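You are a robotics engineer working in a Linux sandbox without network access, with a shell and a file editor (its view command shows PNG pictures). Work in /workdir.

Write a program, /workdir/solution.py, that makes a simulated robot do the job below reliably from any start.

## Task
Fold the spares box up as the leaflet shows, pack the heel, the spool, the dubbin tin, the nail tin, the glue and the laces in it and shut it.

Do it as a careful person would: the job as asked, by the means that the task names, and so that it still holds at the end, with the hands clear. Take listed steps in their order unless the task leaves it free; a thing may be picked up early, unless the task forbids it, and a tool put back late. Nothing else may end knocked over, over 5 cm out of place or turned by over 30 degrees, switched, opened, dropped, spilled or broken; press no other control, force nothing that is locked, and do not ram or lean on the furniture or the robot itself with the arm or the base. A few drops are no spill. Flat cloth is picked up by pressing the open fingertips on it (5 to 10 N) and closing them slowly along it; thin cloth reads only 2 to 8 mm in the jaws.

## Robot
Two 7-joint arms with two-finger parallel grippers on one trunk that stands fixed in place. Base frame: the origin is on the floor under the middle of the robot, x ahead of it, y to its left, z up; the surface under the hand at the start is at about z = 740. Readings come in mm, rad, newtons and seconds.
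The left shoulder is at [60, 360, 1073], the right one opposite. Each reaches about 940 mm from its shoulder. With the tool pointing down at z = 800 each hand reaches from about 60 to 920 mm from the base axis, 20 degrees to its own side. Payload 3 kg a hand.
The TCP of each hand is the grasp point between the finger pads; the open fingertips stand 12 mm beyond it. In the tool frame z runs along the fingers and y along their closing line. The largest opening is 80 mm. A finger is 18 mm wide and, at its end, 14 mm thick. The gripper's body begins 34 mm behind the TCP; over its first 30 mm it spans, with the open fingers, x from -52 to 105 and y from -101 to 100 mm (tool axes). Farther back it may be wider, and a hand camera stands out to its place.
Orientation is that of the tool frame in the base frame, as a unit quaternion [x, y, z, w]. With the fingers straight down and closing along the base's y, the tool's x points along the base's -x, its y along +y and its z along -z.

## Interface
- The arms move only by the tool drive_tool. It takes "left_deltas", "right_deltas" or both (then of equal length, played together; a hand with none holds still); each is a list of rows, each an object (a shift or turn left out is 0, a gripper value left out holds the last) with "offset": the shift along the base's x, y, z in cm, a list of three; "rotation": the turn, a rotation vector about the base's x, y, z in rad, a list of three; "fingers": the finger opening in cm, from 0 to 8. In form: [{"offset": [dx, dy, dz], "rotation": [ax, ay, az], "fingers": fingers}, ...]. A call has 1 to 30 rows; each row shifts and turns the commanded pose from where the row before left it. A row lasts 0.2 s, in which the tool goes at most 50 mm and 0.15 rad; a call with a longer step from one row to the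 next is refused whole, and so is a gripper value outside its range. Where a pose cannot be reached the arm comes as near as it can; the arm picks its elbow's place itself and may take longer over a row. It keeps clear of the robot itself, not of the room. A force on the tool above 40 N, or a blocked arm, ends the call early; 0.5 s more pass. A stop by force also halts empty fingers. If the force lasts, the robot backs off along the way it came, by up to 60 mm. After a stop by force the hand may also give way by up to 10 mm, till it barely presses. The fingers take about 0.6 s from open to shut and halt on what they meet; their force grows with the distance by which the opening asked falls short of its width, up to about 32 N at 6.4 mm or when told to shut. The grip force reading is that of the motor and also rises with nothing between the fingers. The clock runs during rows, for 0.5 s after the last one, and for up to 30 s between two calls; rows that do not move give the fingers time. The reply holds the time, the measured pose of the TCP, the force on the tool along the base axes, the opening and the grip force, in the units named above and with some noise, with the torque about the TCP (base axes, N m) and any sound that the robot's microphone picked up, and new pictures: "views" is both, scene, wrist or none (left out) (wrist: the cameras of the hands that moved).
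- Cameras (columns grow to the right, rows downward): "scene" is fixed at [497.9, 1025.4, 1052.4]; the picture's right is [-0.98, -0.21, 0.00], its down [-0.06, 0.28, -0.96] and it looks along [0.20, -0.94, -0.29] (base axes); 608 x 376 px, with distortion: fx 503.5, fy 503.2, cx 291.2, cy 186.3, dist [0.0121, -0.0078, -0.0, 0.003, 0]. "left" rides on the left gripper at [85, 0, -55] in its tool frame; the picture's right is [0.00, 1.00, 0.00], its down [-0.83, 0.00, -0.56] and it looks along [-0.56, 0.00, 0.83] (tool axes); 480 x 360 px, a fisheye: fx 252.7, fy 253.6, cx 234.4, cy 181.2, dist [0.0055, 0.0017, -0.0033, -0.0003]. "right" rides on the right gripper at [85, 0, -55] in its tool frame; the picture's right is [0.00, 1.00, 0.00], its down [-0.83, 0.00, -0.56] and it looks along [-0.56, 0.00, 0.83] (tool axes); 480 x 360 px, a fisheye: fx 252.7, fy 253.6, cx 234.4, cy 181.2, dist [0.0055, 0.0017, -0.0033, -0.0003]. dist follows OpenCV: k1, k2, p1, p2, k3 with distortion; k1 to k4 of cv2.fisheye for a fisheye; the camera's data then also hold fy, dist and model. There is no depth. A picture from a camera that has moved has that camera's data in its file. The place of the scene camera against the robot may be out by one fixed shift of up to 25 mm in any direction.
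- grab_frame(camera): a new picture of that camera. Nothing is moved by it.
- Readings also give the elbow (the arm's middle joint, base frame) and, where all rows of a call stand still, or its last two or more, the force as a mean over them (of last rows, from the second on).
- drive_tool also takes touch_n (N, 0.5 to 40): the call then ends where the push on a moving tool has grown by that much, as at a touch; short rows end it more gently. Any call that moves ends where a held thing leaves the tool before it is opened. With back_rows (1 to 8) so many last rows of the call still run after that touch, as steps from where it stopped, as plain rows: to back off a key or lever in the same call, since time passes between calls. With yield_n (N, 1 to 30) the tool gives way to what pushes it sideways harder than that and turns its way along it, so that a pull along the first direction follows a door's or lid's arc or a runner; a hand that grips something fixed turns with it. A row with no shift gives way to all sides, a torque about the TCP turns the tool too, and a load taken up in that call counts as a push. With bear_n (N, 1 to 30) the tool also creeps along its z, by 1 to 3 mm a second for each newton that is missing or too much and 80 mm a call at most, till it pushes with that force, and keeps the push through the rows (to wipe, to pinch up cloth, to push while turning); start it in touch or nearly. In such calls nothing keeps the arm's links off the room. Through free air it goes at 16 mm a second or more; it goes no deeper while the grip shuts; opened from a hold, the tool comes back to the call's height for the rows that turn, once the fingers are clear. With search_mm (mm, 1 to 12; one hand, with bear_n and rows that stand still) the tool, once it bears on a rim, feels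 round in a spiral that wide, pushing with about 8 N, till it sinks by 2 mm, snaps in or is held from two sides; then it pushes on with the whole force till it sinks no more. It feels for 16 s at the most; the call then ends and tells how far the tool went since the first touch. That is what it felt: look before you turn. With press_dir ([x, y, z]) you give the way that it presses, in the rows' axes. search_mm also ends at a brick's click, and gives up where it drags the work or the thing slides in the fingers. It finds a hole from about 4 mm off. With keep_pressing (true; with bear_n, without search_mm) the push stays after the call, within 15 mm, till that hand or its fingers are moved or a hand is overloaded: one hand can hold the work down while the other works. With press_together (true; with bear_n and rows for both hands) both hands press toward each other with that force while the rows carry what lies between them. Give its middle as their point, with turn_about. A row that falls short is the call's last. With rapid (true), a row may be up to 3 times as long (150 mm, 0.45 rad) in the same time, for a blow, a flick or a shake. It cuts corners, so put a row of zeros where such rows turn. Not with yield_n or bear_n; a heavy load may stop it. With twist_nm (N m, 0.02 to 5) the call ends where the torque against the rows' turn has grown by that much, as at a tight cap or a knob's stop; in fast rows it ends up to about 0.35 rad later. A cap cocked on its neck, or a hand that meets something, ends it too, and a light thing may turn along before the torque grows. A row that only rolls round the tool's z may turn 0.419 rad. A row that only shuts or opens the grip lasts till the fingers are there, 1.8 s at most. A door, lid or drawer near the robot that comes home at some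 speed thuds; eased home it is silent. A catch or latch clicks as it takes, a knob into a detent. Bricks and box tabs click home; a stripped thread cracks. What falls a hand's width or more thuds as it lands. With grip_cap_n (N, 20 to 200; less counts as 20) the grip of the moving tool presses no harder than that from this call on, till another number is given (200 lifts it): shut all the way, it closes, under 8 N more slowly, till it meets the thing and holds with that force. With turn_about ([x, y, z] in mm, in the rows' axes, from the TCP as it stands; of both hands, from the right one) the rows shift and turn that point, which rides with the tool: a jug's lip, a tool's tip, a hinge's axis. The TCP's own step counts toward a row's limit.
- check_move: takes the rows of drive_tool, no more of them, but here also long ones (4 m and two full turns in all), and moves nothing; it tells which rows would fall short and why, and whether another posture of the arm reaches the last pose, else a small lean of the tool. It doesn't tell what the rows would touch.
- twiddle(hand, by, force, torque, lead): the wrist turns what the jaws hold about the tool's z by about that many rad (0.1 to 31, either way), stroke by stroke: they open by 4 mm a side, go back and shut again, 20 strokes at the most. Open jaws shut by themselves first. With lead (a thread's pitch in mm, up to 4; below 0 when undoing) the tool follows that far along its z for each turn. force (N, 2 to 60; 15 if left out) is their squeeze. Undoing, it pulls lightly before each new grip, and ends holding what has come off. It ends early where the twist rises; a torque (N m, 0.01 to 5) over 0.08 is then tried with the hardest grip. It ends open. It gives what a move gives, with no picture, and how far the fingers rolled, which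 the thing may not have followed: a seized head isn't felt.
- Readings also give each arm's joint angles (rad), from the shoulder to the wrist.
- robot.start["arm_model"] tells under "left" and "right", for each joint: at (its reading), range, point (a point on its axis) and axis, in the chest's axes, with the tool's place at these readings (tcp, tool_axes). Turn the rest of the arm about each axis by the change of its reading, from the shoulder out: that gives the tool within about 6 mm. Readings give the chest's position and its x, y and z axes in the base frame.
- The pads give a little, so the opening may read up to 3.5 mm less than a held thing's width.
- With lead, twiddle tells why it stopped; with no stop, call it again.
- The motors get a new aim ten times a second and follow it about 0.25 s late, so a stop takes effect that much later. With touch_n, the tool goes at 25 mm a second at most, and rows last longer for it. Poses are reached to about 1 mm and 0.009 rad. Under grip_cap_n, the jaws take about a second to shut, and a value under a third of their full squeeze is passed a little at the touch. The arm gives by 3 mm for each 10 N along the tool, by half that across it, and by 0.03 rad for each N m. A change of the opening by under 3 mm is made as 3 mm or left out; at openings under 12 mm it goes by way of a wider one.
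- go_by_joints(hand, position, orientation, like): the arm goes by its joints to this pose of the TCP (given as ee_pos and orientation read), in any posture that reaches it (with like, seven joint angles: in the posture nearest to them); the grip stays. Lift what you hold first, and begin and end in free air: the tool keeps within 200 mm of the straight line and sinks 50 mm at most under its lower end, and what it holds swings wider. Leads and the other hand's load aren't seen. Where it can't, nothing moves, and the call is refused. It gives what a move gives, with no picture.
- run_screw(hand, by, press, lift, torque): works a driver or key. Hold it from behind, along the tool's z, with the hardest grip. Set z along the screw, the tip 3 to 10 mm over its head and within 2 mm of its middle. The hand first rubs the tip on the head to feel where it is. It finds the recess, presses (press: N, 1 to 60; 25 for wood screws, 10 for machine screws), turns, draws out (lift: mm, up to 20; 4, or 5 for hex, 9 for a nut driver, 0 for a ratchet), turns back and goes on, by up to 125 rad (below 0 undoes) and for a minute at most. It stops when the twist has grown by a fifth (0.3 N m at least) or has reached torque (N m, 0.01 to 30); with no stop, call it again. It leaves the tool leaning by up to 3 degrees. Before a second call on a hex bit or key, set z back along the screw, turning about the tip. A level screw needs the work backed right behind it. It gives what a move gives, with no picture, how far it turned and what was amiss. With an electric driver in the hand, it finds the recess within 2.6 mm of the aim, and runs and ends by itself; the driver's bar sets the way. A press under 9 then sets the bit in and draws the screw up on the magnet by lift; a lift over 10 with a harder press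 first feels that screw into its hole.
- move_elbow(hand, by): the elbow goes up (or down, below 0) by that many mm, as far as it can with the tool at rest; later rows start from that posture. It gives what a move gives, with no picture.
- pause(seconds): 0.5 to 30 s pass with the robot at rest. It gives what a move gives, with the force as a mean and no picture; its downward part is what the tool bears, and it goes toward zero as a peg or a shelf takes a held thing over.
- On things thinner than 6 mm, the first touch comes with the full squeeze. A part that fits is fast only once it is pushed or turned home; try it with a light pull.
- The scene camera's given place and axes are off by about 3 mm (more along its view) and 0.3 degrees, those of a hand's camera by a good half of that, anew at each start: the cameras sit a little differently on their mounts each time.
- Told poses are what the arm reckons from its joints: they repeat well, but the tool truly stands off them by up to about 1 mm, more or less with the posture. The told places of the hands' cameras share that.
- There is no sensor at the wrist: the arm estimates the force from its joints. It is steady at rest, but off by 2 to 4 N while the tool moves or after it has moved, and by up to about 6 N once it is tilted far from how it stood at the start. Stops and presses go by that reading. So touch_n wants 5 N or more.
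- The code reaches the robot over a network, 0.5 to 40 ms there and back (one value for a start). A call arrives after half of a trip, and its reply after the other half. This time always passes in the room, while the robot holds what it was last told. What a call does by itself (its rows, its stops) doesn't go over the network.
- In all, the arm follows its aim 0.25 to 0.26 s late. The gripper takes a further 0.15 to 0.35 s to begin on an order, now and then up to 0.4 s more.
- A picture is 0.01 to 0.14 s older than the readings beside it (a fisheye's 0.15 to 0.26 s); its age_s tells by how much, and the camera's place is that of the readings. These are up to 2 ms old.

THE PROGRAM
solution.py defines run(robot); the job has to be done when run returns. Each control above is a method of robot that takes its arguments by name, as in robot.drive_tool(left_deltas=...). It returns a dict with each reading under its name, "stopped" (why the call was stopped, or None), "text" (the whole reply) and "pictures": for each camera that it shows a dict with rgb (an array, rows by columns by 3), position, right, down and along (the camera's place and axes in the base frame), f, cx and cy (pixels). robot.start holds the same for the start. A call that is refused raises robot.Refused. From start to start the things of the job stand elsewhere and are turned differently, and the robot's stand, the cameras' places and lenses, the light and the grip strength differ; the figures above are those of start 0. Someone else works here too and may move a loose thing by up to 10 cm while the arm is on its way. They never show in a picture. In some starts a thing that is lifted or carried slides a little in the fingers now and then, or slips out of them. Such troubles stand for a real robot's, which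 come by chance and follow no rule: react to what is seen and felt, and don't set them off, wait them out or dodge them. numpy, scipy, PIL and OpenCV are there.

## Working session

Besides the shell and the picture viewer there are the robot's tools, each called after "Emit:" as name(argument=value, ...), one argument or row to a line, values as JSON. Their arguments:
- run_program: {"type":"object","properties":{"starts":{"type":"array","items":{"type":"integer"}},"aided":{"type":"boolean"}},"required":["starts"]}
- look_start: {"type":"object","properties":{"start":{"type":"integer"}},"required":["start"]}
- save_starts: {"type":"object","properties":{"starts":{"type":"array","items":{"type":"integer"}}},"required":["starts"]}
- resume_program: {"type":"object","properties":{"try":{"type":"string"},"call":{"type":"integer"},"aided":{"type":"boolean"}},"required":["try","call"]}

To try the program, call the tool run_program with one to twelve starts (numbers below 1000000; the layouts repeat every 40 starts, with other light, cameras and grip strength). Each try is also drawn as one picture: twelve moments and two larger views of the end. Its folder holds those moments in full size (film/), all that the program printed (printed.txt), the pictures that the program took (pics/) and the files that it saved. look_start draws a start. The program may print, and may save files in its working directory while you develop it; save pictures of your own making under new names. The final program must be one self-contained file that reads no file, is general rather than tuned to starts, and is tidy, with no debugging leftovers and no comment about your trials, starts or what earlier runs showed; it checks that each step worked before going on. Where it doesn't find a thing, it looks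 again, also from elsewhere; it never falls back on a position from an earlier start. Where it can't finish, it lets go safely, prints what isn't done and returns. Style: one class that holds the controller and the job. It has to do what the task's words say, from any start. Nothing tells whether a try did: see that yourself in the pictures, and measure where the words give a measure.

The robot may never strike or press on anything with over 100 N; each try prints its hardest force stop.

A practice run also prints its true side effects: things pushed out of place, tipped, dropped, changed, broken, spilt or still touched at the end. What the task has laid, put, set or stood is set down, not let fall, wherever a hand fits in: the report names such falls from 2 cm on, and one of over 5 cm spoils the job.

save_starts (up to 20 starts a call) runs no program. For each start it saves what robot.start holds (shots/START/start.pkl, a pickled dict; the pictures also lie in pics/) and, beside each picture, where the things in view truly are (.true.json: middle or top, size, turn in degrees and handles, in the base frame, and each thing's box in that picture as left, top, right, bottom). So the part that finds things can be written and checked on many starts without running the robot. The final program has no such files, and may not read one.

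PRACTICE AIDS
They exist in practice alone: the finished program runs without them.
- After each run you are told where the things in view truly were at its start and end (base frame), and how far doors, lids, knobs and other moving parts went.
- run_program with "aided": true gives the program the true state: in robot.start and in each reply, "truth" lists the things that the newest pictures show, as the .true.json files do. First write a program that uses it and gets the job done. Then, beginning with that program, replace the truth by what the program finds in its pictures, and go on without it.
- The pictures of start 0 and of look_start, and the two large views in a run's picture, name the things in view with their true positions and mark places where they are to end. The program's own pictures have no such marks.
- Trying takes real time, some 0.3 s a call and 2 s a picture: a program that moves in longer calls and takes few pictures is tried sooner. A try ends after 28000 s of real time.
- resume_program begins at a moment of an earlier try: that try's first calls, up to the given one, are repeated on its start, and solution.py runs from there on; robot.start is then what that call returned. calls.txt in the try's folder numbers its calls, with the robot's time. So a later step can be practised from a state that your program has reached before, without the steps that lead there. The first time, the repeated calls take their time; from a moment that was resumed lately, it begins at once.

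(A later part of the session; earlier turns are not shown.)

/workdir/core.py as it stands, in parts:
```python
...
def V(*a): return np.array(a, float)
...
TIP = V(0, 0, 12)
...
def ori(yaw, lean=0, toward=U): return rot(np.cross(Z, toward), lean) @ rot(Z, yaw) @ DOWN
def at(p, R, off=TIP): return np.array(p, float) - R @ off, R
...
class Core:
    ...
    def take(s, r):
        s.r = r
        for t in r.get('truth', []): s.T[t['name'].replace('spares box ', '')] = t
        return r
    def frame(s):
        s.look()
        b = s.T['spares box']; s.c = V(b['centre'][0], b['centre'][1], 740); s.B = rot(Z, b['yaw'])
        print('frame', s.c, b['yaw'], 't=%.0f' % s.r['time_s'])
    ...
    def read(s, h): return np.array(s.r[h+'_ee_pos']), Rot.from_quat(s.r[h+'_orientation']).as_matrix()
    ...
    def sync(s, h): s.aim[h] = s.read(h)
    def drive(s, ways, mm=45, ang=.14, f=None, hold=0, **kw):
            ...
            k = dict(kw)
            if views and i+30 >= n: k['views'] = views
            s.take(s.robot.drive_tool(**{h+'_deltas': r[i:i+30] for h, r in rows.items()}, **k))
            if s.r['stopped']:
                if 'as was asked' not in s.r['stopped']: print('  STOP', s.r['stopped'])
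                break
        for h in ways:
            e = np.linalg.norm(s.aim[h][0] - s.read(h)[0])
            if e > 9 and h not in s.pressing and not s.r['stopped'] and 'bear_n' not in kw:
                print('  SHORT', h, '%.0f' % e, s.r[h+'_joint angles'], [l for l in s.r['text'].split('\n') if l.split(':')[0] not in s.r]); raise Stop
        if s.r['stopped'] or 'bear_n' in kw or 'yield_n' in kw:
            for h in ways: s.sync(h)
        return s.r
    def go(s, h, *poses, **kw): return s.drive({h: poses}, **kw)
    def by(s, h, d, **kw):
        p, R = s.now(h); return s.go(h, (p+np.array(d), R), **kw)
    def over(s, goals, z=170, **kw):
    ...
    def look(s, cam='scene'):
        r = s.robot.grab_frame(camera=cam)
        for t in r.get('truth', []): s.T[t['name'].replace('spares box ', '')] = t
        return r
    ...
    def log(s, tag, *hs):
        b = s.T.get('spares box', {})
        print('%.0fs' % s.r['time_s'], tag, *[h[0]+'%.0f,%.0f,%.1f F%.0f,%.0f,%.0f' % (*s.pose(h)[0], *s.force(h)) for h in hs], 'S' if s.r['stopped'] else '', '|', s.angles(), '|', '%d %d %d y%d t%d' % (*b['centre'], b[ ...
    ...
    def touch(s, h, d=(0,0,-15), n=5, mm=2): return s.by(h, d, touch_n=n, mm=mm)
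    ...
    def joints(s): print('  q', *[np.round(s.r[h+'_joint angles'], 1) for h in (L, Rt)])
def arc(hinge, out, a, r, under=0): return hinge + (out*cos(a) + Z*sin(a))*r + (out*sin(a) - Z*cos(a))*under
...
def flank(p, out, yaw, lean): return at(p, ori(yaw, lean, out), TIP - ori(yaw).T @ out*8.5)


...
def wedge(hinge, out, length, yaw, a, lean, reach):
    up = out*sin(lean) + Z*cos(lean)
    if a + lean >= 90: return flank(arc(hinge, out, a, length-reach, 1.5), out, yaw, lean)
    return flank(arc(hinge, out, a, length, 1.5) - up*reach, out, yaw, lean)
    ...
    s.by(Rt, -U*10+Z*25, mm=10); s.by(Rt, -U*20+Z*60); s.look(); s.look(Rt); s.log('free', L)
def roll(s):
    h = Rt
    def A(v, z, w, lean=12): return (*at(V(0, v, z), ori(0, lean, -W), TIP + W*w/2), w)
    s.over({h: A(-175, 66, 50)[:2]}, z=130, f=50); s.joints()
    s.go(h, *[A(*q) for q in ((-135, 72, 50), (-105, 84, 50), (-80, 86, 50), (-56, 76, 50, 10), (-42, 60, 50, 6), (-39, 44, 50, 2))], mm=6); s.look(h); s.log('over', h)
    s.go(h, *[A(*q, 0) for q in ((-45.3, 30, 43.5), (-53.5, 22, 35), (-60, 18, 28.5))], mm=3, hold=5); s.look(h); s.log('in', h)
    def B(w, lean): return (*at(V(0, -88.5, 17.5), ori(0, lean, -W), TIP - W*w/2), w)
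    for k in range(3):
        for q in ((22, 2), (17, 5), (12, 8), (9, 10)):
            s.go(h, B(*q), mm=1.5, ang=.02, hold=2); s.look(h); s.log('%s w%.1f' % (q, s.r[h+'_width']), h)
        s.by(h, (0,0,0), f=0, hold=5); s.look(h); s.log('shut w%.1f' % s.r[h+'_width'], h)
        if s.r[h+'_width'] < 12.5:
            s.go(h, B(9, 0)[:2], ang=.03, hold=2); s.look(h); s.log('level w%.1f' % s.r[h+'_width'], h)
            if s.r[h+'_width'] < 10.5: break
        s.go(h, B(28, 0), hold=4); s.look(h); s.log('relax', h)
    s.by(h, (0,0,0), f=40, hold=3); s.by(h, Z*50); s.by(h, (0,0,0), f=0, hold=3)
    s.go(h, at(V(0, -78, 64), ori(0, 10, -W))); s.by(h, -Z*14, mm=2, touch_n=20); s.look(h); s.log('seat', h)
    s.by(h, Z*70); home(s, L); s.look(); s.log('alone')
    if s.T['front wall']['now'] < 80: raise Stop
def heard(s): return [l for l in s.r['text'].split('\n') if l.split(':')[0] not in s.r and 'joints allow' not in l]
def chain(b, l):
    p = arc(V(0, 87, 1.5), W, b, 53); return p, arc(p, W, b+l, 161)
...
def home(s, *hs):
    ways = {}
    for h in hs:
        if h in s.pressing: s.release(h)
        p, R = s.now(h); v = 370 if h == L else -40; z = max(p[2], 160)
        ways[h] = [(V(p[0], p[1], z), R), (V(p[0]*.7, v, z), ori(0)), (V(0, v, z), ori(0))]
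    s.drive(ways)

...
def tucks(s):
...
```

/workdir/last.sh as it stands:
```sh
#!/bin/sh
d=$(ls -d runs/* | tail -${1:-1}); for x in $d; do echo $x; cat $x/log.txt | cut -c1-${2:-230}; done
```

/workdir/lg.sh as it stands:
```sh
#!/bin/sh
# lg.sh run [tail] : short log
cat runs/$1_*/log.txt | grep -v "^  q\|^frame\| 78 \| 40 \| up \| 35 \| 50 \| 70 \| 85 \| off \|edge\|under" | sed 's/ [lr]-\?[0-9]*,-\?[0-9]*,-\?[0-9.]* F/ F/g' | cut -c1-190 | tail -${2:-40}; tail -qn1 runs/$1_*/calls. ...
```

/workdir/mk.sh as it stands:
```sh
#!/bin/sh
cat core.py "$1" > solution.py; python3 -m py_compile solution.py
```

View /workdir/start0/pics/000_scene.png

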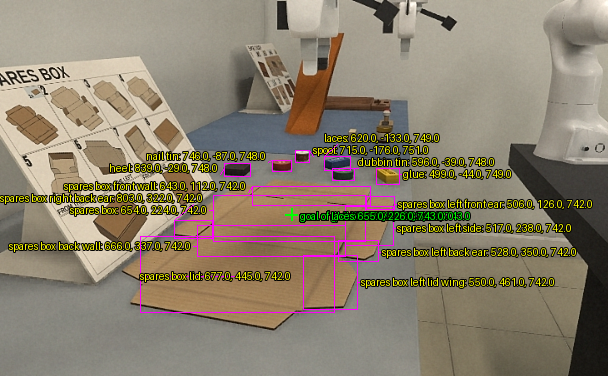

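View /workdir/runs/045_start30/film.png

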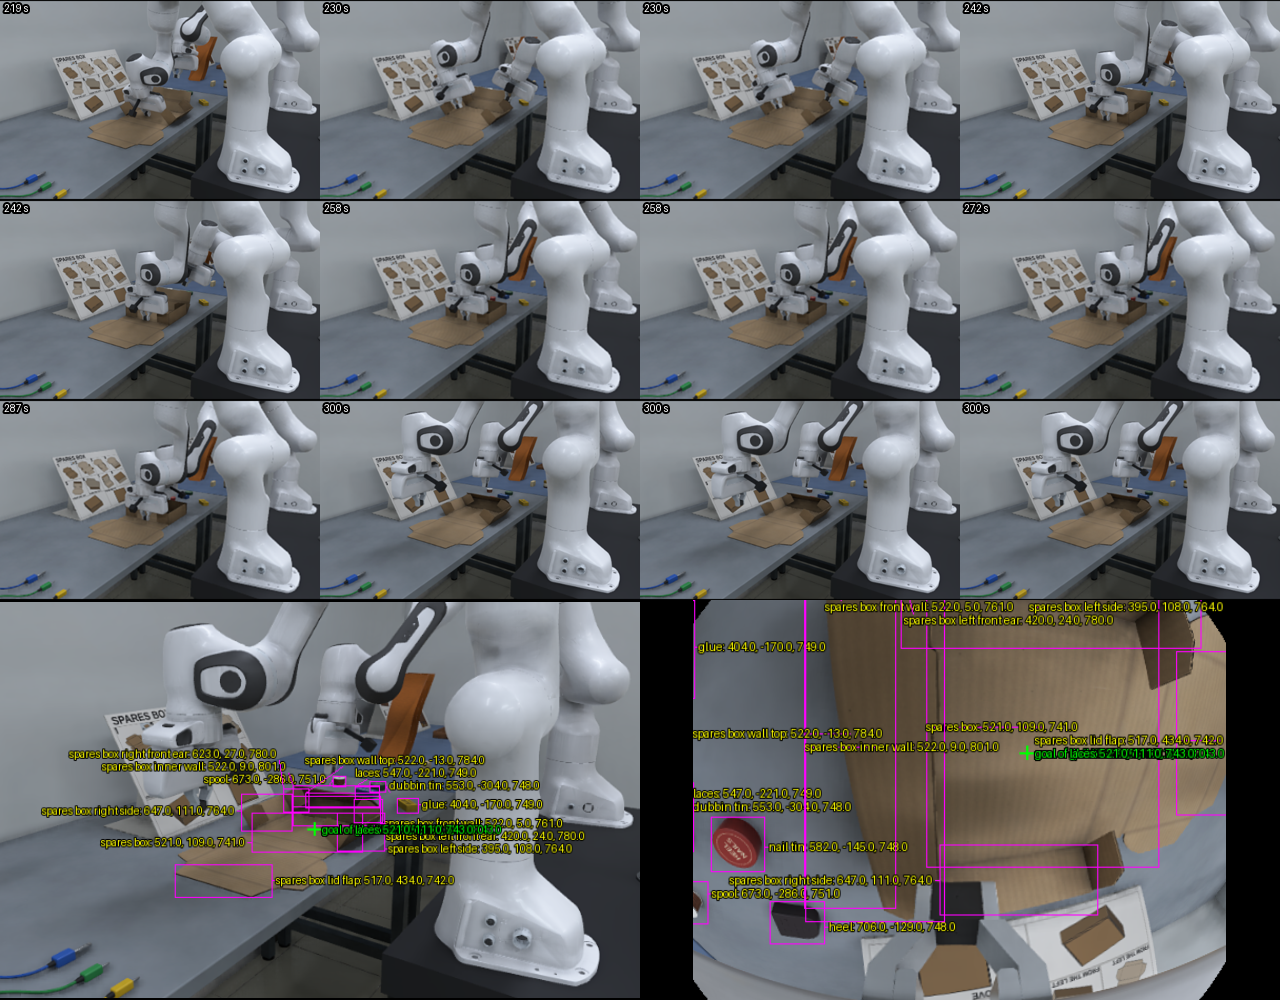

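```bash
cd /workdir && python3 - <<'E'
import re
t=open('core.py').read()
a=t.index("    for k in range(3):\n        for q in ((22, 2)"); b=t.index("    s.by(h, (0,0,0), f=40, hold=3); s.by(h, Z*50)")
t=t[:a]+'''    for q in ((22, 0), (17, 2), (12, 5)):
        s.go(h, B(*q), mm=1.5, ang=.02, hold=1); s.look(h); s.log('%s w%.1f' % (q, s.r[h+'_width']), h)
    s.by(h, (0,0,0), f=0, hold=2)
    for lean in (8, 3, -2, -6, -1, 4, 8, 3, -2, -6, -1, 4):
        s.go(h, B(s.r[h+'_width']-1, lean)[:2], mm=1.5, ang=.025, hold=2); s.look(h); s.log('lean %d w%.1f' % (lean, s.r[h+'_width']), h)
        if s.r[h+'_width'] < 10: break
    s.go(h, B(9, 0)[:2], ang=.03, hold=2); s.look(h); s.log('level w%.1f' % s.r[h+'_width'], h)
'''+t[b:]
open('core.py','w').write(t)
E
cat > e12.py <<'E'
def run(robot):
    s = Core(robot); s.frame(); s.pressing = {L}; s.show = 'wall'
    try:
        roll(s); s.frame()
    except Stop: pass
E
./mk.sh e12.py
```

```text
(no output)
```

Emit:
resume_program(
  try="044_start30",
  call=135,
  aided=true,
)

```text
start 30: the program ran to its end; ended at 286 s after 35 calls; force stops 0; side effects: none; picture: runs/046_start30/film.png
truly, at the start (base frame, mm): spares box middle [512.0, 126.0, 741.0], turned 11.0 degrees; heel middle [706.0, -129.0, 748.0], turned -102.0 degrees; spares box inside top [512.0, 127.0, 743.0], turned 11.0 degrees; spool middle [673.0, -286.0, 751.0], turned -104.0 degrees; dubbin tin middle [553.0, -304.0, 748.0], turned 21.0 degrees; nail tin middle [582.0, -145.0, 748.0], turned -157.0 degrees; glue middle [404.0, -170.0, 749.0], turned -44.0 degrees; laces middle [547.0, -221.0, 749.0], turned -9.0 degrees; spares box right side middle [648.0, 152.0, 741.0], turned to 0.0 degrees (shut 90.0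, open 0.0); spares box back wall middle [491.0, 237.0, 741.0], turned to -0.0 degrees (shut 90.0, open 0.0); spares box right back ear middle [627.0, 262.0, 741.0], turned to 0.0 degrees (shut 90.0, open 0.0); spares box front wall middle [534.0, 15.0, 741.0], turned to -0.0 degrees (shut 90.0, open 0.0); spares box right front ear middle [669.0, 41.0, 741.0], turned to -0.0 degrees (shut 90.0, open 0.0); spares box wall top middle [539.0, -15.0, 741.0], turned to -0.0 degrees (shut 90.0, open 0.0); spares box left side middle [377.0, 100.0, 741.0], turned to 0.0 degrees (shut 90.0, open 0.0); spares box inner wall middle [545.0, -44.0, 741.0], turned to -0.0 degrees (shut 90.0, open 0.0)
truly, at the end (base frame, mm): spares box middle [521.0, 111.0, 741.0], turned 1.0 degrees; heel middle [706.0, -129.0, 748.0], turned -102.0 degrees; spares box inside top [521.0, 112.0, 743.0], turned 1.0 degrees; spool middle [673.0, -286.0, 751.0], turned -104.0 degrees; dubbin tin middle [553.0, -304.0, 748.0], turned 21.0 degrees; nail tin middle [582.0, -145.0, 748.0], turned -157.0 degrees; glue middle [404.0, -170.0, 749.0], turned -44.0 degrees; laces middle [547.0, -221.0, 749.0], turned -9.0 degrees; spares box inner wall middle [523.0, 10.0, 801.0], turned to 53.9 degrees (shut 90.0, open 0.0); spares box wall top middle [523.0, -12.0, 784.0], turned to 46.5 degrees (shut 90.0, open 0.0); spares box front wall middle [523.0, 6.0, 761.0], turned to 47.1 degrees (shut 90.0, open 0.0); spares box left front ear middle [421.0, 25.0, 780.0], turned to 88.7 degrees (shut 90.0, open 0.0); spares box right front ear middle [624.0, 28.0, 780.0], turned to 88.8 degrees (shut 90.0, open 0.0); spares box lid flap middle [516.0, 435.0, 741.0], turned to 0.0 degrees (shut 90.0, open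 0.0); spares box left side middle [395.0, 109.0, 764.0], turned to 57.2 degrees (shut 90.0, open 0.0); spares box right side middle [647.0, 113.0, 764.0], turned to 57.1 degrees (shut 90.0, open 0.0)
truly, parts that move: spares box right side turns from 90 (shut) to 0 (open) degrees: 0 at the start, 0 to 91.1 on the way, 57.1 at the end; spares box back wall turns from 90 (shut) to 0 (open) degrees: -0 at the start, -0 to 0.2 on the way, 0 at the end; spares box right back ear turns from 90 (shut) to 0 (open) degrees: 0 at the start, 0 to 94.3 on the way, 93.3 at the end; spares box front wall turns from 90 (shut) to 0 (open) degrees: -0 at the start, -0 to 90.5 on the way, 47.1 at the end; spares box right front ear turns from 90 (shut) to 0 (open) degrees: -0 at the start, -0 to 89.7 on the way, 88.8 at the end; spares box wall top turns from 90 (shut) to 0 (open) degrees: -0 at the start, -0 to 98.4 on the way, 46.5 at the end; spares box left side turns from 90 (shut) to 0 (open) degrees: 0 at the start, 0 to 92 on the way, 57.2 at the end; spares box inner wall turns from 90 (shut) to 0 (open) degrees: -0 at the start, -0 to 111.3 on the way, 53.9 at the end
```

```bash
cd /workdir && ./last.sh 1 150
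```

```text
runs/046_start30
frame [519. 111. 740.] 1.0 t=242
  q [ 0.3  0.5  0.   2.4 -0.   0.3 -1.2] [ 0.8  0.4 -0.2  2.3  0.7  0.4 -0.1]
254s over r1,-64,58.9 F1,-4,7  | FW=90 IW=34 WT=71 | 520 111 741 y1 t0 
257s in r-0,-74,34.1 F1,-1,8  | FW=90 IW=50 WT=98 | 520 111 741 y1 t0 
259s (22, 0) w23.0 r0,-77,33.0 F-1,-2,8  | FW=90 IW=60 WT=98 | 521 111 741 y1 t0 
260s (17, 2) w21.2 r0,-78,32.8 F2,4,4  | FW=89 IW=64 WT=96 | 521 111 741 y1 t0 
262s (12, 5) w18.0 r0,-81,33.7 F2,6,3  | FW=89 IW=78 WT=86 | 520 110 741 y1 t0 
265s lean 8 w14.4 r0,-83,33.8 F-3,-4,8  | FW=89 IW=94 WT=76 | 521 110 741 y1 t0 
267s lean 3 w14.2 r0,-82,33.7 F-1,-4,10  | FW=89 IW=95 WT=76 | 521 110 741 y1 t0 
268s lean -2 w14.4 r0,-81,34.0 F-3,-2,10  | FW=90 IW=98 WT=72 | 521 110 741 y1 t0 
270s lean -6 w15.2 r0,-81,34.0 F-3,-6,12  | FW=90 IW=100 WT=72 | 521 110 741 y1 t0 
272s lean -1 w9.0 r1,-83,33.9 F-3,-4,10  | FW=90 IW=111 WT=69 | 521 111 741 y1 t0 
273s level w8.8 r1,-83,33.9 F-2,-1,8  | FW=90 IW=111 WT=69 | 521 111 741 y1 t0 
281s seat r-0,-80,68.9 F-4,-4,16  | FW=51 IW=64 WT=57 | 521 111 741 y1 t0 
286s alone  | FW=47 IW=54 WT=46 | 521 111 741 y1 t0 
```

```bash
cd /workdir && python3 - <<'E'
t=open('core.py').read()
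a=t.index("def roll(s):"); b=t.index("def heard(s)")
t=t[:a]+'''def roll(s):
    h = Rt
    def A(v, z, w, lean=12): return (*at(V(0, v, z), ori(0, lean, -W), TIP + W*w/2), w)
    s.over({h: A(-175, 66, 50)[:2]}, z=130, f=50); s.joints()
    s.go(h, *[A(*q) for q in ((-135, 72, 50), (-105, 84, 50), (-80, 88, 52), (-54, 80, 56, 10), (-37, 62, 56, 6), (-36, 47, 54, 2))], mm=6); s.look(h); s.log('over', h)
    s.go(h, *[A(*q) for q in ((-44, 34, 45, 0), (-53, 26, 36, -2), (-60, 22, 28.5, -3))], mm=3, hold=3); s.look(h); s.log('in', h)
    def B(w, lean, z=21): return (*at(V(0, -88.5, z), ori(0, lean, -W), TIP - W*w/2), w)
    for q in ((22, -2), (17, 1), (12, 4)):
        s.go(h, B(*q), mm=1.5, ang=.02, hold=1); s.look(h); s.log('%s w%.1f' % (q, s.r[h+'_width']), h)
    s.by(h, (0,0,0), f=0, hold=2)
    for lean in (8, -6, 0, 6, -6, 0, 6, -6, 0, 6):
        s.go(h, B(s.r[h+'_width']-1, lean)[:2], mm=1.5, ang=.03, hold=2); s.look(h); s.log('lean %d w%.1f' % (lean, s.r[h+'_width']), h)
        if s.r[h+'_width'] < 10: break
    s.go(h, B(9, 0)[:2], ang=.03, hold=2); s.look(h); s.log('level w%.1f' % s.r[h+'_width'], h)
    s.by(h, -Z*10, mm=1.5, touch_n=20); s.look(h); s.log('down w%.1f' % s.r[h+'_width'], h)
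    s.by(h, (0,0,0), f=40, hold=3); s.by(h, Z*50); s.by(h, (0,0,0), f=0, hold=3); s.look(h); s.log('open', h)
    s.go(h, at(V(0, -78, 64), ori(0, 10, -W))); s.by(h, -Z*14, mm=2, touch_n=20); s.look(h); s.log('seat', h)
    s.by(h, Z*70); home(s, L); s.look(); s.log('alone')
    if s.T['front wall']['now'] < 80: raise Stop
'''+t[b:]
open('core.py','w').write(t)
E
cat > e12.py <<'E'
def run(robot):
    s = Core(robot); s.frame(); s.pressing = {L}; s.show = 'wall'
    try:
        roll(s); s.frame(); s.show = 'wall|lid|back ear'
        tucks(s)
    except Stop: pass
E
./mk.sh e12.py
```

```text
(no output)
```

Emit:
resume_program(
  try="044_start30",
  call=135,
  aided=true,
)

```text
start 30: the program ran to its end; ended at 421 s after 123 calls; force stops 0; side effects: none; picture: runs/047_start30/film.png
truly, at the start (base frame, mm): spares box middle [512.0, 126.0, 741.0], turned 11.0 degrees; heel middle [706.0, -129.0, 748.0], turned -102.0 degrees; spares box inside top [512.0, 127.0, 743.0], turned 11.0 degrees; spool middle [673.0, -286.0, 751.0], turned -104.0 degrees; dubbin tin middle [553.0, -304.0, 748.0], turned 21.0 degrees; nail tin middle [582.0, -145.0, 748.0], turned -157.0 degrees; glue middle [404.0, -170.0, 749.0], turned -44.0 degrees; laces middle [547.0, -221.0, 749.0], turned -9.0 degrees; spares box right side middle [648.0, 152.0, 741.0], turned to 0.0 degrees (shut 90.0, open 0.0); spares box back wall middle [491.0, 237.0, 741.0], turned to -0.0 degrees (shut 90.0, open 0.0); spares box right back ear middle [627.0, 262.0, 741.0], turned to 0.0 degrees (shut 90.0, open 0.0); spares box front wall middle [534.0, 15.0, 741.0], turned to -0.0 degrees (shut 90.0, open 0.0); spares box right front ear middle [669.0, 41.0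, 741.0], turned to -0.0 degrees (shut 90.0, open 0.0); spares box wall top middle [539.0, -15.0, 741.0], turned to -0.0 degrees (shut 90.0, open 0.0); spares box left side middle [377.0, 100.0, 741.0], turned to 0.0 degrees (shut 90.0, open 0.0); spares box inner wall middle [545.0, -44.0, 741.0], turned to -0.0 degrees (shut 90.0, open 0.0)
truly, at the end (base frame, mm): spares box middle [526.0, -4.0, 741.0], turned 0.0 degrees; heel middle [706.0, -129.0, 748.0], turned -102.0 degrees; spares box inside top [526.0, -2.0, 743.0], turned 0.0 degrees; spool middle [673.0, -286.0, 751.0], turned -104.0 degrees; dubbin tin middle [553.0, -304.0, 748.0], turned 21.0 degrees; nail tin middle [582.0, -145.0, 748.0], turned -157.0 degrees; glue middle [404.0, -170.0, 749.0], turned -44.0 degrees; laces middle [547.0, -221.0, 749.0], turned -9.0 degrees; spares box wall top middle [526.0, -87.0, 795.0], turned to 80.6 degrees (shut 90.0, open 0.0); spares box lid flap middle [524.0, 286.0, 810.0], turned to 97.4 degrees (shut 90.0, open 0.0); spares box inner wall middle [526.0, -83.0, 770.0], turned to 98.5 degrees (shut 90.0, open 0.0); spares box front wall middle [526.0, -90.0, 768.0], turned to 89.6 degrees (shut 90.0, open 0.0); spares box left front ear middle [443.0, -87.0, 769.0], turned to 89.9 degrees (shut 90.0, open 0.0); spares box left side middle [414.0, -4.0, 768.0], turned to 88.6 degrees (shut 90.0, open 0.0); spares box right side middle [638.0, -3.0, 768.0], turned to 88.6 degrees (shut 90.0, open 0.0); spares box left back ear middle [442.0, 77.0, 769.0], turned to 95.0 degrees (shut 90.0, open 0.0)
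truly, parts that move: spares box right side turns from 90 (shut) to 0 (open) degrees: 0 at the start, 0 to 91.4 on the way, 88.6 at the end; spares box back wall turns from 90 (shut) to 0 (open) degrees: -0 at the start, -0 to 17.2 on the way, 13.7 at the end; spares box right back ear turns from 90 (shut) to 0 (open) degrees: 0 at the start, 0 to 96.7 on the way, 94.5 at the end; spares box front wall turns from 90 (shut) to 0 (open) degrees: -0 at the start, -0 to 90.5 on the way, 89.6 at the end; spares box right front ear turns from 90 (shut) to 0 (open) degrees: -0 at the start, -0 to 89.6 on the way, 89.6 at the end; spares box wall top turns from 90 (shut) to 0 (open) degrees: -0 at the start, -0 to 98.5 on the way, 80.6 at the end; spares box left side turns from 90 (shut) to 0 (open) degrees: 0 at the start, 0 to 92 on the way, 88.6 at the end; spares box inner wall turns from 90 (shut) to 0 (open) degrees: -0 at the start, -0 to 108.6 on the way, 98.5 at the end
```

```bash
cd /workdir && ./lg.sh 047 60
```

```text
254s over F1,-3,7  | FW=90 IW=28 WT=72 | 520 110 741 y1 t0 
  STOP stopped in row 12 (right hand): the held thing left the tool; the commanded pose is now the measured one
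257s in F1,-0,1 S | FW=90 IW=47 WT=98 | 520 111 741 y1 t0 
259s (22, -2) w22.8 F0,1,9  | FW=90 IW=58 WT=98 | 521 112 741 y1 t0 
260s (17, 1) w20.2 F1,4,4  | FW=89 IW=63 WT=97 | 521 111 741 y1 t0 
262s (12, 4) w18.6 F1,9,3  | FW=89 IW=68 WT=93 | 520 111 741 y1 t0 
265s lean 8 w15.2 F-2,-3,4  | FW=89 IW=86 WT=81 | 521 111 741 y1 t0 
268s lean -6 w16.6 F-3,-5,14  | FW=90 IW=91 WT=76 | 521 111 741 y1 t0 
270s lean 0 w9.0 F-4,-8,10  | FW=90 IW=109 WT=72 | 521 112 741 y1 t0 
271s level w9.0 F-2,0,8  | FW=90 IW=108 WT=72 | 521 112 741 y1 t0 
273s down w9.0 F1,-1,3 S | FW=90 IW=108 WT=72 | 521 112 741 y1 t0 
278s open F-2,0,1  | FW=90 IW=104 WT=75 | 521 112 741 y1 t0 
280s seat F-7,-3,17  | FW=90 IW=99 WT=80 | 521 112 741 y1 t0 click, click
286s alone  | FW=90 IW=99 WT=80 | 521 112 741 y1 t0 
290s pinch w9.2 F0,-1,0  | FW=90 IW=99 LBE=95 RBE=95 WT=81 | 521 110 742 y1 t0 
293s dragged F0,-0,0  | FW=90 IW=99 LBE=95 RBE=95 WT=81 | 524 0 742 y1 t0 
296s tilted F-1,-1,1  | FW=90 IW=99 LBE=95 RBE=95 WT=81 | 523 -3 763 y1 t14 
304s down F1,-5,-0 F-1,1,-2  | FW=90 IW=99 LBE=95 Ld=5 RBE=95 WT=81 | 523 0 742 y1 t0 
308s lift F-1,0,-3  | FW=90 IW=99 LBE=95 Ld=15 LFl=3 RBE=95 WT=81 | 523 1 742 y1 t0 
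312s lift F-1,1,-2  | FW=90 IW=99 LBE=95 Ld=14 LFl=3 RBE=95 WT=81 | 523 1 743 y1 t1 
315s held F-1,1,-2  | FW=90 IW=99 LBE=95 Ld=12 LFl=3 RBE=95 WT=81 | 523 1 743 y1 t1 
322s rest  | FW=90 IW=99 LBE=95 LFl=1 RBE=95 WT=81 | 523 1 742 y1 t0 
340s held F-4,-1,18 F-1,0,-0  | BW=15 FW=90 IW=98 LBE=95 LLW=18 LFl=1 RBE=95 RLW=2 WT=81 | 525 2 765 y1 t15 
347s 172 F-1,1,7  | BW=15 FW=90 IW=98 LBE=95 LLW=162 LFl=1 RBE=95 RLW=2 WT=81 | 525 3 765 y0 t15 
354s rest  | BW=15 FW=90 IW=98 LBE=95 LLW=95 LFl=1 RBE=95 RLW=2 WT=81 | 525 3 765 y0 t15 
371s held F-7,-6,17 F3,0,-5  | BW=15 FW=90 IW=98 LBE=95 LLW=95 LFl=1 RBE=94 RLW=21 WT=81 | 524 1 766 y0 t15 
377s 172 F1,-0,4  | BW=15 FW=90 IW=98 LBE=95 LLW=95 LFl=1 RBE=94 RLW=165 WT=81 | 525 1 764 y0 t15 
384s rest  | BW=15 FW=90 IW=98 LBE=95 LLW=95 LFl=1 RBE=94 RLW=96 WT=81 | 525 1 764 y0 t15 
402s held F-4,-2,18 F-0,0,-6  | BW=14 FW=90 IW=98 LBE=95 LLW=95 Ld=3 LFl=16 RBE=94 RLW=96 WT=81 | 526 0 763 y0 t14 
408s 172 F-0,3,4  | BW=14 FW=90 IW=98 LBE=95 LLW=95 LFl=167 RBE=94 RLW=96 WT=81 | 526 0 763 y0 t14 
416s rest  | BW=14 FW=90 IW=98 LBE=95 LLW=95 LFl=97 RBE=94 RLW=96 WT=81 | 526 0 763 y0 t14 
421s end  | BW=14 FW=90 IW=98 LBE=95 LLW=95 Ld=-1 LFl=97 RBE=94 RLW=96 WT=81 | 526 -4 741 y0 t0 
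258 421.3 s grab_frame
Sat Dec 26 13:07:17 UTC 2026
```

View /workdir/runs/047_start30/film.png

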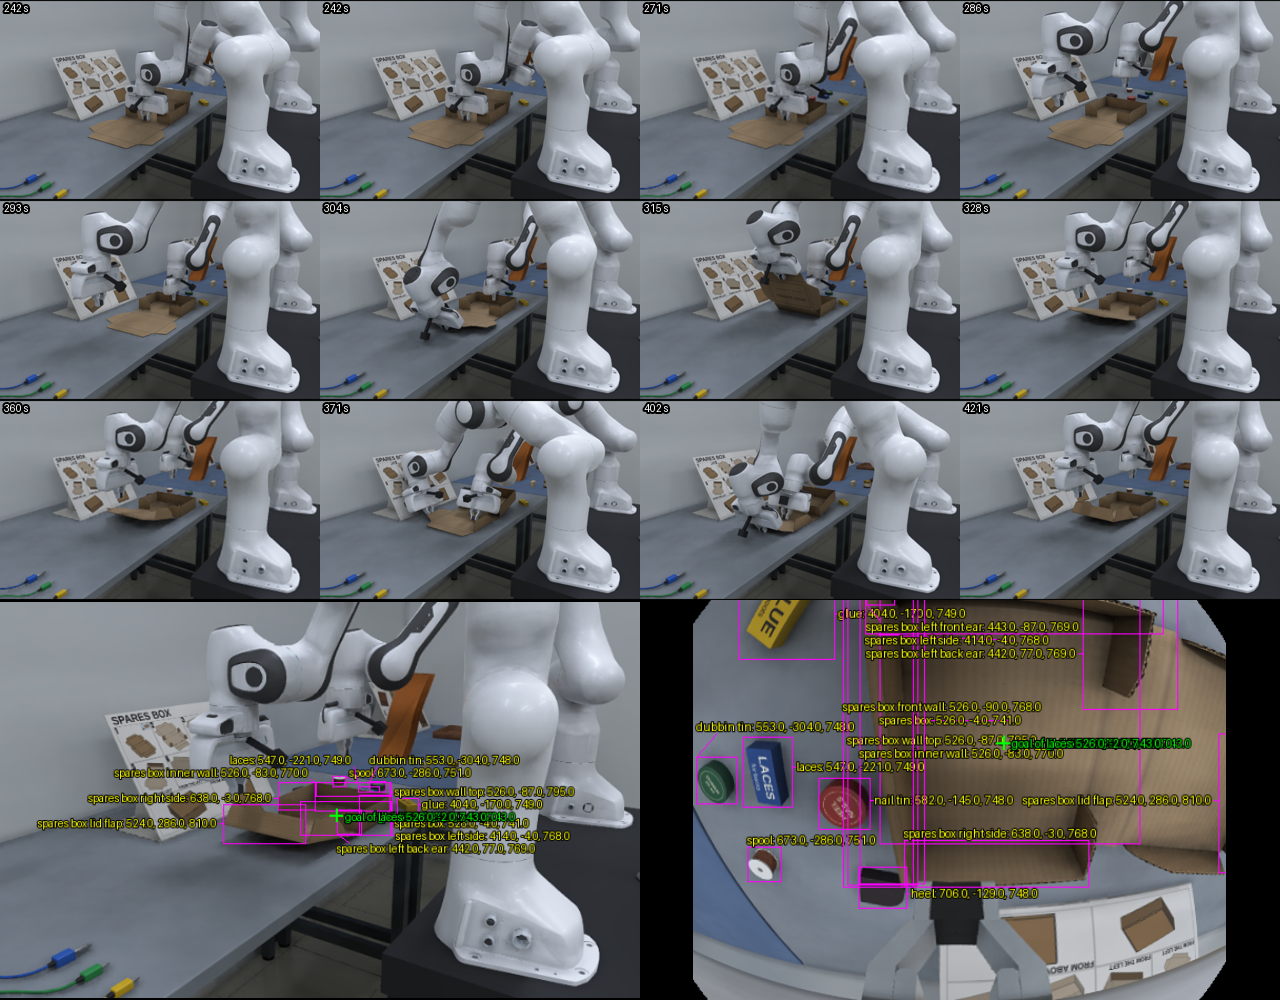

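```bash
cd /workdir; grep -n "" runs/047_start30/calls.txt | awk '{print $1,$2,$4}' | sed -n '160,200p' | tr '\n' ';' | cut -c1-1500; ls runs/047_start30/pics | tr '\n' ' ' | cut -c1-1500
```

```text
160:160 275.7 drive_tool;161:161 277.6 drive_tool;162:162 277.6 grab_frame;163:163 278.5 drive_tool;164:164 280.4 drive_tool;165:165 280.4 grab_frame;166:166 281.4 drive_tool;167:167 282.3 drive_tool;168:168 286.0 drive_tool;169:169 286.0 grab_frame;170:170 286.0 grab_frame;171:171 288.3 drive_tool;172:172 290.0 drive_tool;173:173 292.7 drive_tool;174:174 292.7 grab_frame;175:175 295.8 drive_tool;176:176 295.8 grab_frame;177:177 299.6 drive_tool;178:178 300.9 drive_tool;179:179 300.9 grab_frame;180:180 303.8 drive_tool;181:181 303.8 grab_frame;182:182 307.7 drive_tool;183:183 307.7 grab_frame;184:184 311.6 drive_tool;185:185 311.7 grab_frame;186:186 315.4 drive_tool;187:187 315.4 grab_frame;188:188 319.1 drive_tool;189:189 320.6 drive_tool;190:190 321.8 drive_tool;191:191 321.8 grab_frame;192:192 323.5 drive_tool;193:193 324.4 drive_tool;194:194 327.7 drive_tool;195:195 327.7 grab_frame;196:196 331.8 drive_tool;197:197 332.9 drive_tool;198:198 336.8 drive_tool;199:199 338.9 drive_tool;200:200 340.4 drive_tool;
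171_scene.json 171_scene.png 172_scene.json 172_scene.png 175_right.json 175_right.png 178_right.json 178_right.png 180_right.json 180_right.png 182_right.json 182_right.png 184_right.json 184_right.png 187_right.json 187_right.png 189_right.json 189_right.png 191_right.json 191_right.png 194_right.json 194_right.png 196_right.json 196_right.png 200_right.json 200_right.png 203_right.json 203_right.png 208_scene.json 208_scene.png 209_scene.json 209_scene.png 213_scene.json 213_scene.png 215_scene.json 215_scene.png 218_left.json 218_left.png 220_scene.json 220_scene.png 222_scene.json 222_scene.png 224_scene.json 224_scene.png 226_scene.json 226_scene.png 230_scene.json 230_scene.png 234_scene.json 234_scene.png 240_left.json 240_left.png 241_scene.json 241_scene.png 243_right.json 243_right.png 245_right.json 245_right.png 247_right.json 247_right.png 251_right.json 251_right.png 256_scene.json 256_scene.png 262_right.json 262_right.png 263_scene.json 263_scene.png 265_left.json 265_left.png 267_left.json 267_left.png 269_left.json 269_left.png 273_left.json 273_left.png 277_scene.json 277_scene.png 283_right.json 283_right.png 284_scene.json 284_scene.png 286_left.json 286_left.png 288_left.json 288_left.png 290_left.json 290_left.png 294_left.json 294_left.png 298_scene.json 298_scene.png 
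```

```bash
cd /workdir
cat >> core.py <<'E'
def lid_push(s, b, l, r, lean): return flank(arc(chain(b, l)[0], W, b+l, r, 1.5), W, -90, lean)
def raise_back(s):
    s.over({Rt: at(V(0, -160, 160), ori(90))}); s.over({Rt: at(V(0, -160, 160), ori(180))})
    s.over({Rt: (V(0, -83, 40), ori(180))}, z=130, f=36); s.by(Rt, (0,0,0), f=0, hold=3); s.log('pinch w%.1f' % s.r['right_width'], Rt)
    def Q(b, l, reach, lean): return wedge(chain(b, l)[0], W, 161, -90, b+l, lean, reach)
    p, R = Q(11, 0, 20, 35)
    s.over({L: (p + W*35, R)}, z=130, f=0); s.go(L, (p, R), mm=10); s.joints(); s.log('under', L)
    for A in (((20, 5, 20, 35), (30, 10, 20, 35), (40, 13, 20, 35)), ((50, 15, 22, 35), (60, 17, 22, 32), (70, 18, 22, 28)), ((80, 19, 22, 25), (90, 20, 22, 22))):
        s.go(L, *[Q(*a) for a in A], mm=10, hold=2); s.look(); s.look(Rt); s.log('lift', L, Rt)
    s.by(L, (0,0,0), hold=15); s.look(); s.log('held', L); s.joints()
    s.go(L, Q(70, 12, 22, 28), Q(50, 5, 22, 35), mm=15); s.by(L, W*50, mm=15); s.by(L, Z*60); s.look(); s.log('rest')
    s.by(Rt, (0,0,0), f=36, hold=3); s.by(Rt, Z*60); s.over({Rt: at(V(0, -160, 160), ori(90))})
def shut(s):
    R = ori(90, 35, -W)
    s.over({Rt: at(V(0, -77, 74), R)}, z=130, f=60); s.touch(Rt, (0,0,-20), mm=3)
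    s.by(Rt, (0,0,0), bear_n=18, keep_pressing=True, hold=3, press_dir=-Z); s.pressing.add(Rt); s.log('hold', Rt)
    p, R = lid_push(s, 50, 2, 139, 40)
    s.over({L: (p + W*25, R)}, z=230, f=0); s.joints()
    for A in (((50, 2, 40), (65, 8, 32), (80, 12, 26)), ((90, 20, 22), (90, 35, 20), (90, 50, 18), (90, 62, 16))):
        s.go(L, *[lid_push(s, b, l, 139, lean) for b, l, lean in A], mm=10, hold=2); s.look(); s.look(Rt); s.log('push', L, Rt)
    s.by(Rt, -W*25 + Z*20); s.sync(Rt); s.pressing.discard(Rt); s.by(Rt, -W*60 + Z*30); s.look(); s.log('free', L)
    for l in (70, 78, 85):
        s.go(L, lid_push(s, 90, l, 139, 14), mm=5, hold=2); s.look(); s.look(L); s.log('push', L)
    s.by(L, -Z*20, touch_n=15, mm=3); s.look(); s.look(L); s.log('touch', L)
    s.by(L, (0,0,0), bear_n=20, hold=25, press_dir=-Z); s.look(); s.look(L); s.log('press', L)
    s.by(L, Z*40, mm=4); s.by(L, Z*80); s.look(); s.look(L); s.log('off', L)
    s.take(s.robot.pause(seconds=10)); s.look(); s.look(L); s.log('later', L)
E
cat > e12.py <<'E'
def run(robot):
    s = Core(robot); s.frame(); s.show = 'back wall|lid|side'
    try:
        raise_back(s); s.frame(); shut(s)
    except Stop: pass
E
./mk.sh e12.py
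```

```text
(no output)
```

Emit:
resume_program(
  try="047_start30",
  call=258,
  aided=true,
)

```text
start 30: the program ran to its end; ended at 495 s after 55 calls; force stops 0; side effects: spares box lid is still touched; picture: runs/048_start30/film.png
truly, at the start (base frame, mm): spares box middle [512.0, 126.0, 741.0], turned 11.0 degrees; heel middle [706.0, -129.0, 748.0], turned -102.0 degrees; spares box inside top [512.0, 127.0, 743.0], turned 11.0 degrees; spool middle [673.0, -286.0, 751.0], turned -104.0 degrees; dubbin tin middle [553.0, -304.0, 748.0], turned 21.0 degrees; nail tin middle [582.0, -145.0, 748.0], turned -157.0 degrees; glue middle [404.0, -170.0, 749.0], turned -44.0 degrees; laces middle [547.0, -221.0, 749.0], turned -9.0 degrees; spares box right side middle [648.0, 152.0, 741.0], turned to 0.0 degrees (shut 90.0, open 0.0); spares box back wall middle [491.0, 237.0, 741.0], turned to -0.0 degrees (shut 90.0, open 0.0); spares box right back ear middle [627.0, 262.0, 741.0], turned to 0.0 degrees (shut 90.0, open 0.0); spares box front wall middle [534.0, 15.0, 741.0], turned to -0.0 degrees (shut 90.0, open 0.0); spares box right front ear middle [669.0, 41.0, 741.0], turned to -0.0 degrees (shut 90.0, open 0.0); spares box wall top middle [539.0, -15.0, 741.0], turned to -0.0 degrees (shut 90.0, open 0.0); spares box left side middle [377.0, 100.0, 741.0], turned to 0.0 degrees (shut 90.0, open 0.0); spares box inner wall middle [545.0, -44.0, 741.0], turned to -0.0 degrees (shut 90.0, open 0.0)
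truly, at the end (base frame, mm): spares box middle [527.0, -6.0, 741.0], turned 0.0 degrees; heel middle [706.0, -129.0, 748.0], turned -102.0 degrees; spool middle [673.0, -286.0, 751.0], turned -104.0 degrees; dubbin tin middle [553.0, -304.0, 748.0], turned 21.0 degrees; nail tin middle [582.0, -145.0, 748.0], turned -157.0 degrees; glue middle [404.0, -170.0, 749.0], turned -44.0 degrees; laces middle [547.0, -221.0, 749.0], turned -9.0 degrees; spares box lid flap middle [527.0, -50.0, 813.0], turned to 97.2 degrees (shut 90.0, open 0.0); spares box wall top middle [526.0, -90.0, 795.0], turned to 81.0 degrees (shut 90.0, open 0.0); spares box lid middle [527.0, 31.0, 811.0], turned to 105.5 degrees (shut 90.0, open 0.0); spares box inner wall middle [526.0, -86.0, 770.0], turned to 98.1 degrees (shut 90.0, open 0.0); spares box front wall middle [526.0, -93.0, 768.0], turned to 89.5 degrees (shut 90.0, open 0.0); spares box left lid wing middle [424.0, 22.0, 792.0], turned to 101.3 degrees (shut 90.0, open 0.0); spares box right lid wing middle [630.0, 21.0, 792.0], turned to 102.0 degrees (shut 90.0, open 0.0); spares box left side middle [415.0, -6.0, 768.0], turned to 88.5 degrees (shut 90.0, open 0.0); spares box right side middle [639.0, -7.0, 768.0], turned to 88.5 degrees (shut 90.0, open 0.0)
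truly, parts that move: spares box right side turns from 90 (shut) to 0 (open) degrees: 0 at the start, 0 to 91.4 on the way, 88.5 at the end; spares box back wall turns from 90 (shut) to 0 (open) degrees: -0 at the start, -0 to 90.6 on the way, 55.8 at the end; spares box right back ear turns from 90 (shut) to 0 (open) degrees: 0 at the start, 0 to 166.3 on the way, 166.3 at the end; spares box front wall turns from 90 (shut) to 0 (open) degrees: -0 at the start, -0 to 90.5 on the way, 89.5 at the end; spares box right front ear turns from 90 (shut) to 0 (open) degrees: -0 at the start, -0 to 91.9 on the way, 89.7 at the end; spares box wall top turns from 90 (shut) to 0 (open) degrees: -0 at the start, -0 to 98.5 on the way, 81 at the end; spares box left side turns from 90 (shut) to 0 (open) degrees: 0 at the start, 0 to 92 on the way, 88.5 at the end; spares box inner wall turns from 90 (shut) to 0 (open) degrees: -0 at the start, -0 to 108.6 on the way, 98.1 at the end
```

```bash
cd /workdir && ./last.sh 1 170
```

```text
runs/048_start30
frame [526.  -4. 740.] 0.0 t=421
432s pinch w9.2 r-1,-83,40.1 F0,-1,1  | LS=89 Ld=-1 LFl=97 RLW=96 RS=89 | 526 -4 742 y0 t0 
  q [-0.5  0.5  0.5  2.4  0.9  0.5 -2.4] [ 0.3  0.5  0.2  2.2 -0.3  0.4 -2.4]
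437s under l-0,299,28.5 F-1,-2,-4  | LS=89 Ld=-1 LFl=97 RLW=96 RS=89 | 526 -4 742 y0 t0 
441s lift l0,227,150.8 F-1,-1,-2 r-0,-83,40.0 F-0,-1,1  | BW=44 LLW=95 LS=89 Ld=8 LFl=97 RLW=96 RS=89 | 526 -4 742 y0 t0 
444s lift l0,124,196.2 F-1,0,-3 r-0,-84,40.0 F-1,-2,0  | BW=76 LLW=95 LS=89 Ld=9 LFl=97 RLW=96 RS=89 | 526 -4 742 y0 t0 
447s lift l-0,52,193.0 F-0,1,-1 r-0,-84,40.0 F-0,-2,2  | BW=91 LLW=95 LS=89 Ld=19 LFl=97 RLW=96 RS=89 | 526 -4 742 y0 t0 
451s held l-0,52,193.0 F0,1,-1  | BW=91 LLW=95 LS=89 Ld=19 LFl=97 RLW=96 RS=89 | 526 -4 742 y0 t0 
  q [-0.1  0.2  0.6  2.3  0.4  0.5 -1.4] [ 0.3  0.5  0.2  2.2 -0.3  0.4 -2.4]
456s rest  | BW=48 LLW=95 LS=89 Ld=6 LFl=97 RLW=96 RS=89 | 527 -4 742 y0 t0 
frame [526.  -4. 740.] 0.0 t=462
468s hold r-0,-84,71.8 F-4,-2,19  | BW=40 LLW=95 LS=89 Ld=6 LFl=97 RLW=96 RS=89 | 526 -4 741 y0 t0 
  q [-0.4  0.2  0.5  2.4  1.   0.8 -2.3] [ 0.   0.5  0.5  2.3  1.1  0.4 -2.2]
473s push l0,105,199.1 F-2,0,0 r1,-85,71.6 F-1,-1,18  | BW=27 LLW=95 LS=89 Ld=73 LFl=98 RLW=96 RS=89 | 528 -7 741 y0 t0 
478s push l0,-25,129.1 F0,-1,-1 r1,-85,71.6 F-1,-1,18  | BW=50 LLW=104 LS=89 Ld=104 LFl=98 RLW=106 RS=89 | 528 -7 741 y0 t0 
480s free l0,-25,129.4 F1,-1,-1  | BW=51 LLW=104 LS=89 Ld=102 LFl=98 RLW=105 RS=89 | 527 -9 741 y0 t0 
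482s push l-0,-33,112.1 F-0,-1,-2  | BW=54 LLW=102 LS=89 Ld=106 LFl=97 RLW=104 RS=89 | 527 -9 741 y0 t0 
484s push l1,-39,95.6 F1,-3,1  | BW=56 LLW=106 LS=89 Ld=111 LFl=97 RLW=106 RS=89 | 527 -8 741 y0 t0 
485s push l1,-43,83.1 F-3,-2,12  | BW=56 LLW=126 LS=88 Ld=114 LFl=97 RLW=126 RS=88 | 527 -8 741 y0 t0 
487s touch l1,-43,84.0 F-2,-1,4 S | BW=56 LLW=123 LS=88 Ld=114 LFl=97 RLW=123 RS=88 | 528 -8 741 y0 t0 
492s press l1,-44,80.3 F-6,-3,21  | BW=56 LLW=137 LS=88 Ld=114 LFl=97 RLW=137 RS=88 | 528 -8 741 y0 t0 
  SHORT left 11 [0.319, 0.517, 0.375, 2.077, 0.035, 0.433, -0.97] []
```

View /workdir/runs/048_start30/film.png

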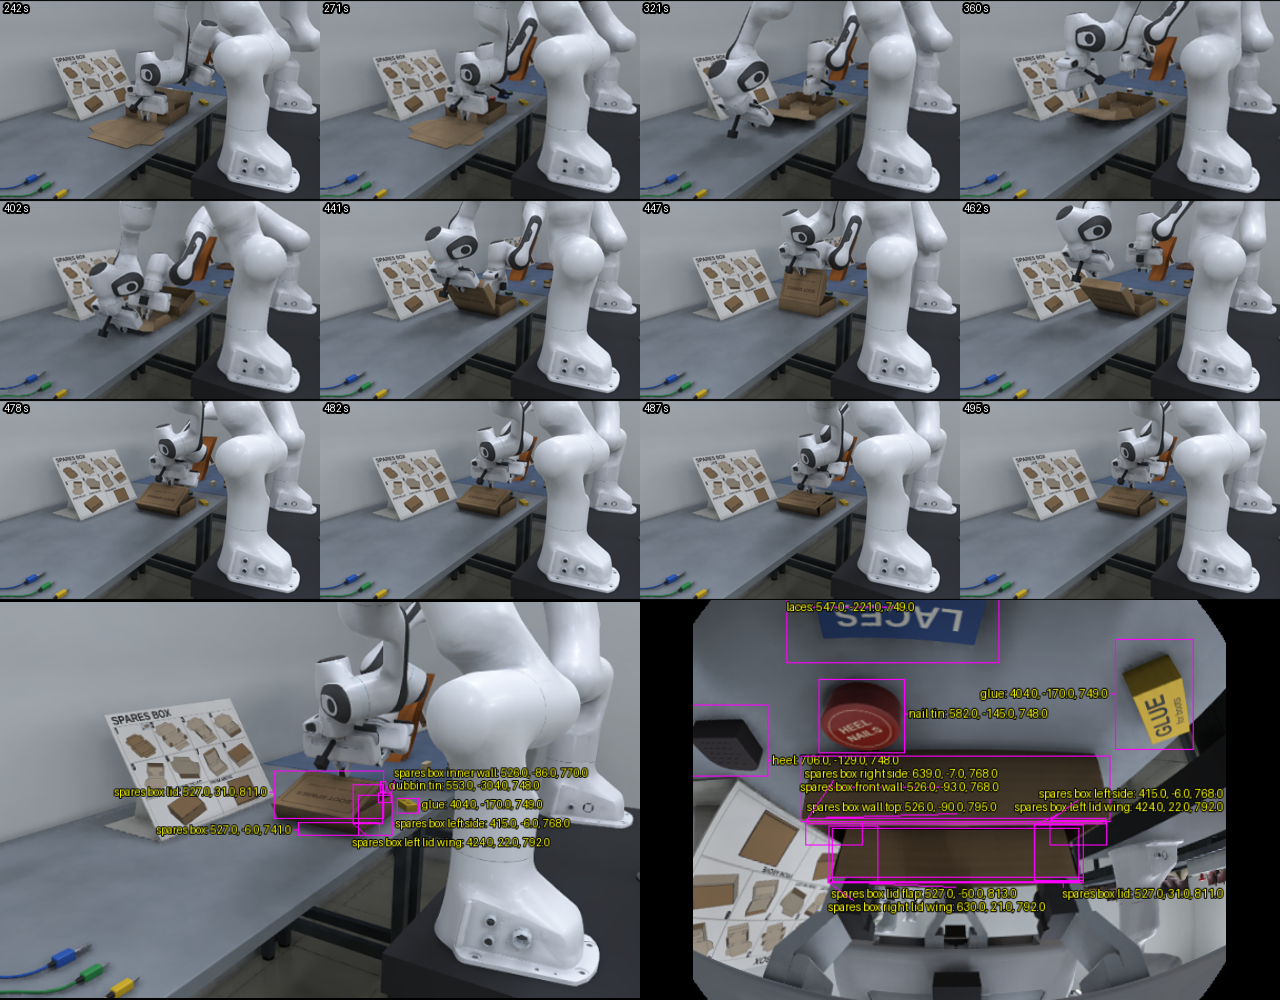

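```bash
cd /workdir && awk '$2>455 && $2<465' runs/048_start30/calls.txt
python3 - <<'E'
t=open('core.py').read()
a=t.index("    p, R = lid_push(s, 50, 2, 139, 40)"); b=t.index("    s.by(Rt, -W*25 + Z*20)")
t=t[:a]+'''    def Q(b, l, lean): return wedge(chain(b, l)[0], W, 161, -90, b+l, lean, 22)
    p, R = Q(15, 0, 35)
    s.over({L: (p + W*30, R)}, z=230, f=0); s.joints()
    for A in (((15, 0, 35), (30, 2, 35), (45, 5, 35), (60, 8, 32), (75, 10, 28)), ((90, 20, 22), (90, 35, 20)), ((90, 50, 18), (90, 62, 16))):
        s.go(L, *[Q(*a) for a in A], mm=10, hold=2); s.look(); s.look(Rt); s.log('push', L, Rt)
'''+t[b:]
t=t.replace("s.by(L, Z*40, mm=4); s.by(L, Z*80)","s.by(L, Z*40, mm=4, hold=1); s.by(L, Z*80)").replace("if e > 9 and","if e > 14 and")
open('core.py','w').write(t)
E
cat > e12.py <<'E'
def run(robot):
    s = Core(robot); s.frame(); s.show = 'back wall|lid'
    try:
        shut(s)
    except Stop: pass
E
./mk.sh e12.py
```

```text
279 455.8 s drive_tool
280 455.8 s grab_frame
281 457.6 s drive_tool
282 458.5 s drive_tool
283 462.0 s drive_tool
284 462.0 s grab_frame
285 464.5 s drive_tool
```

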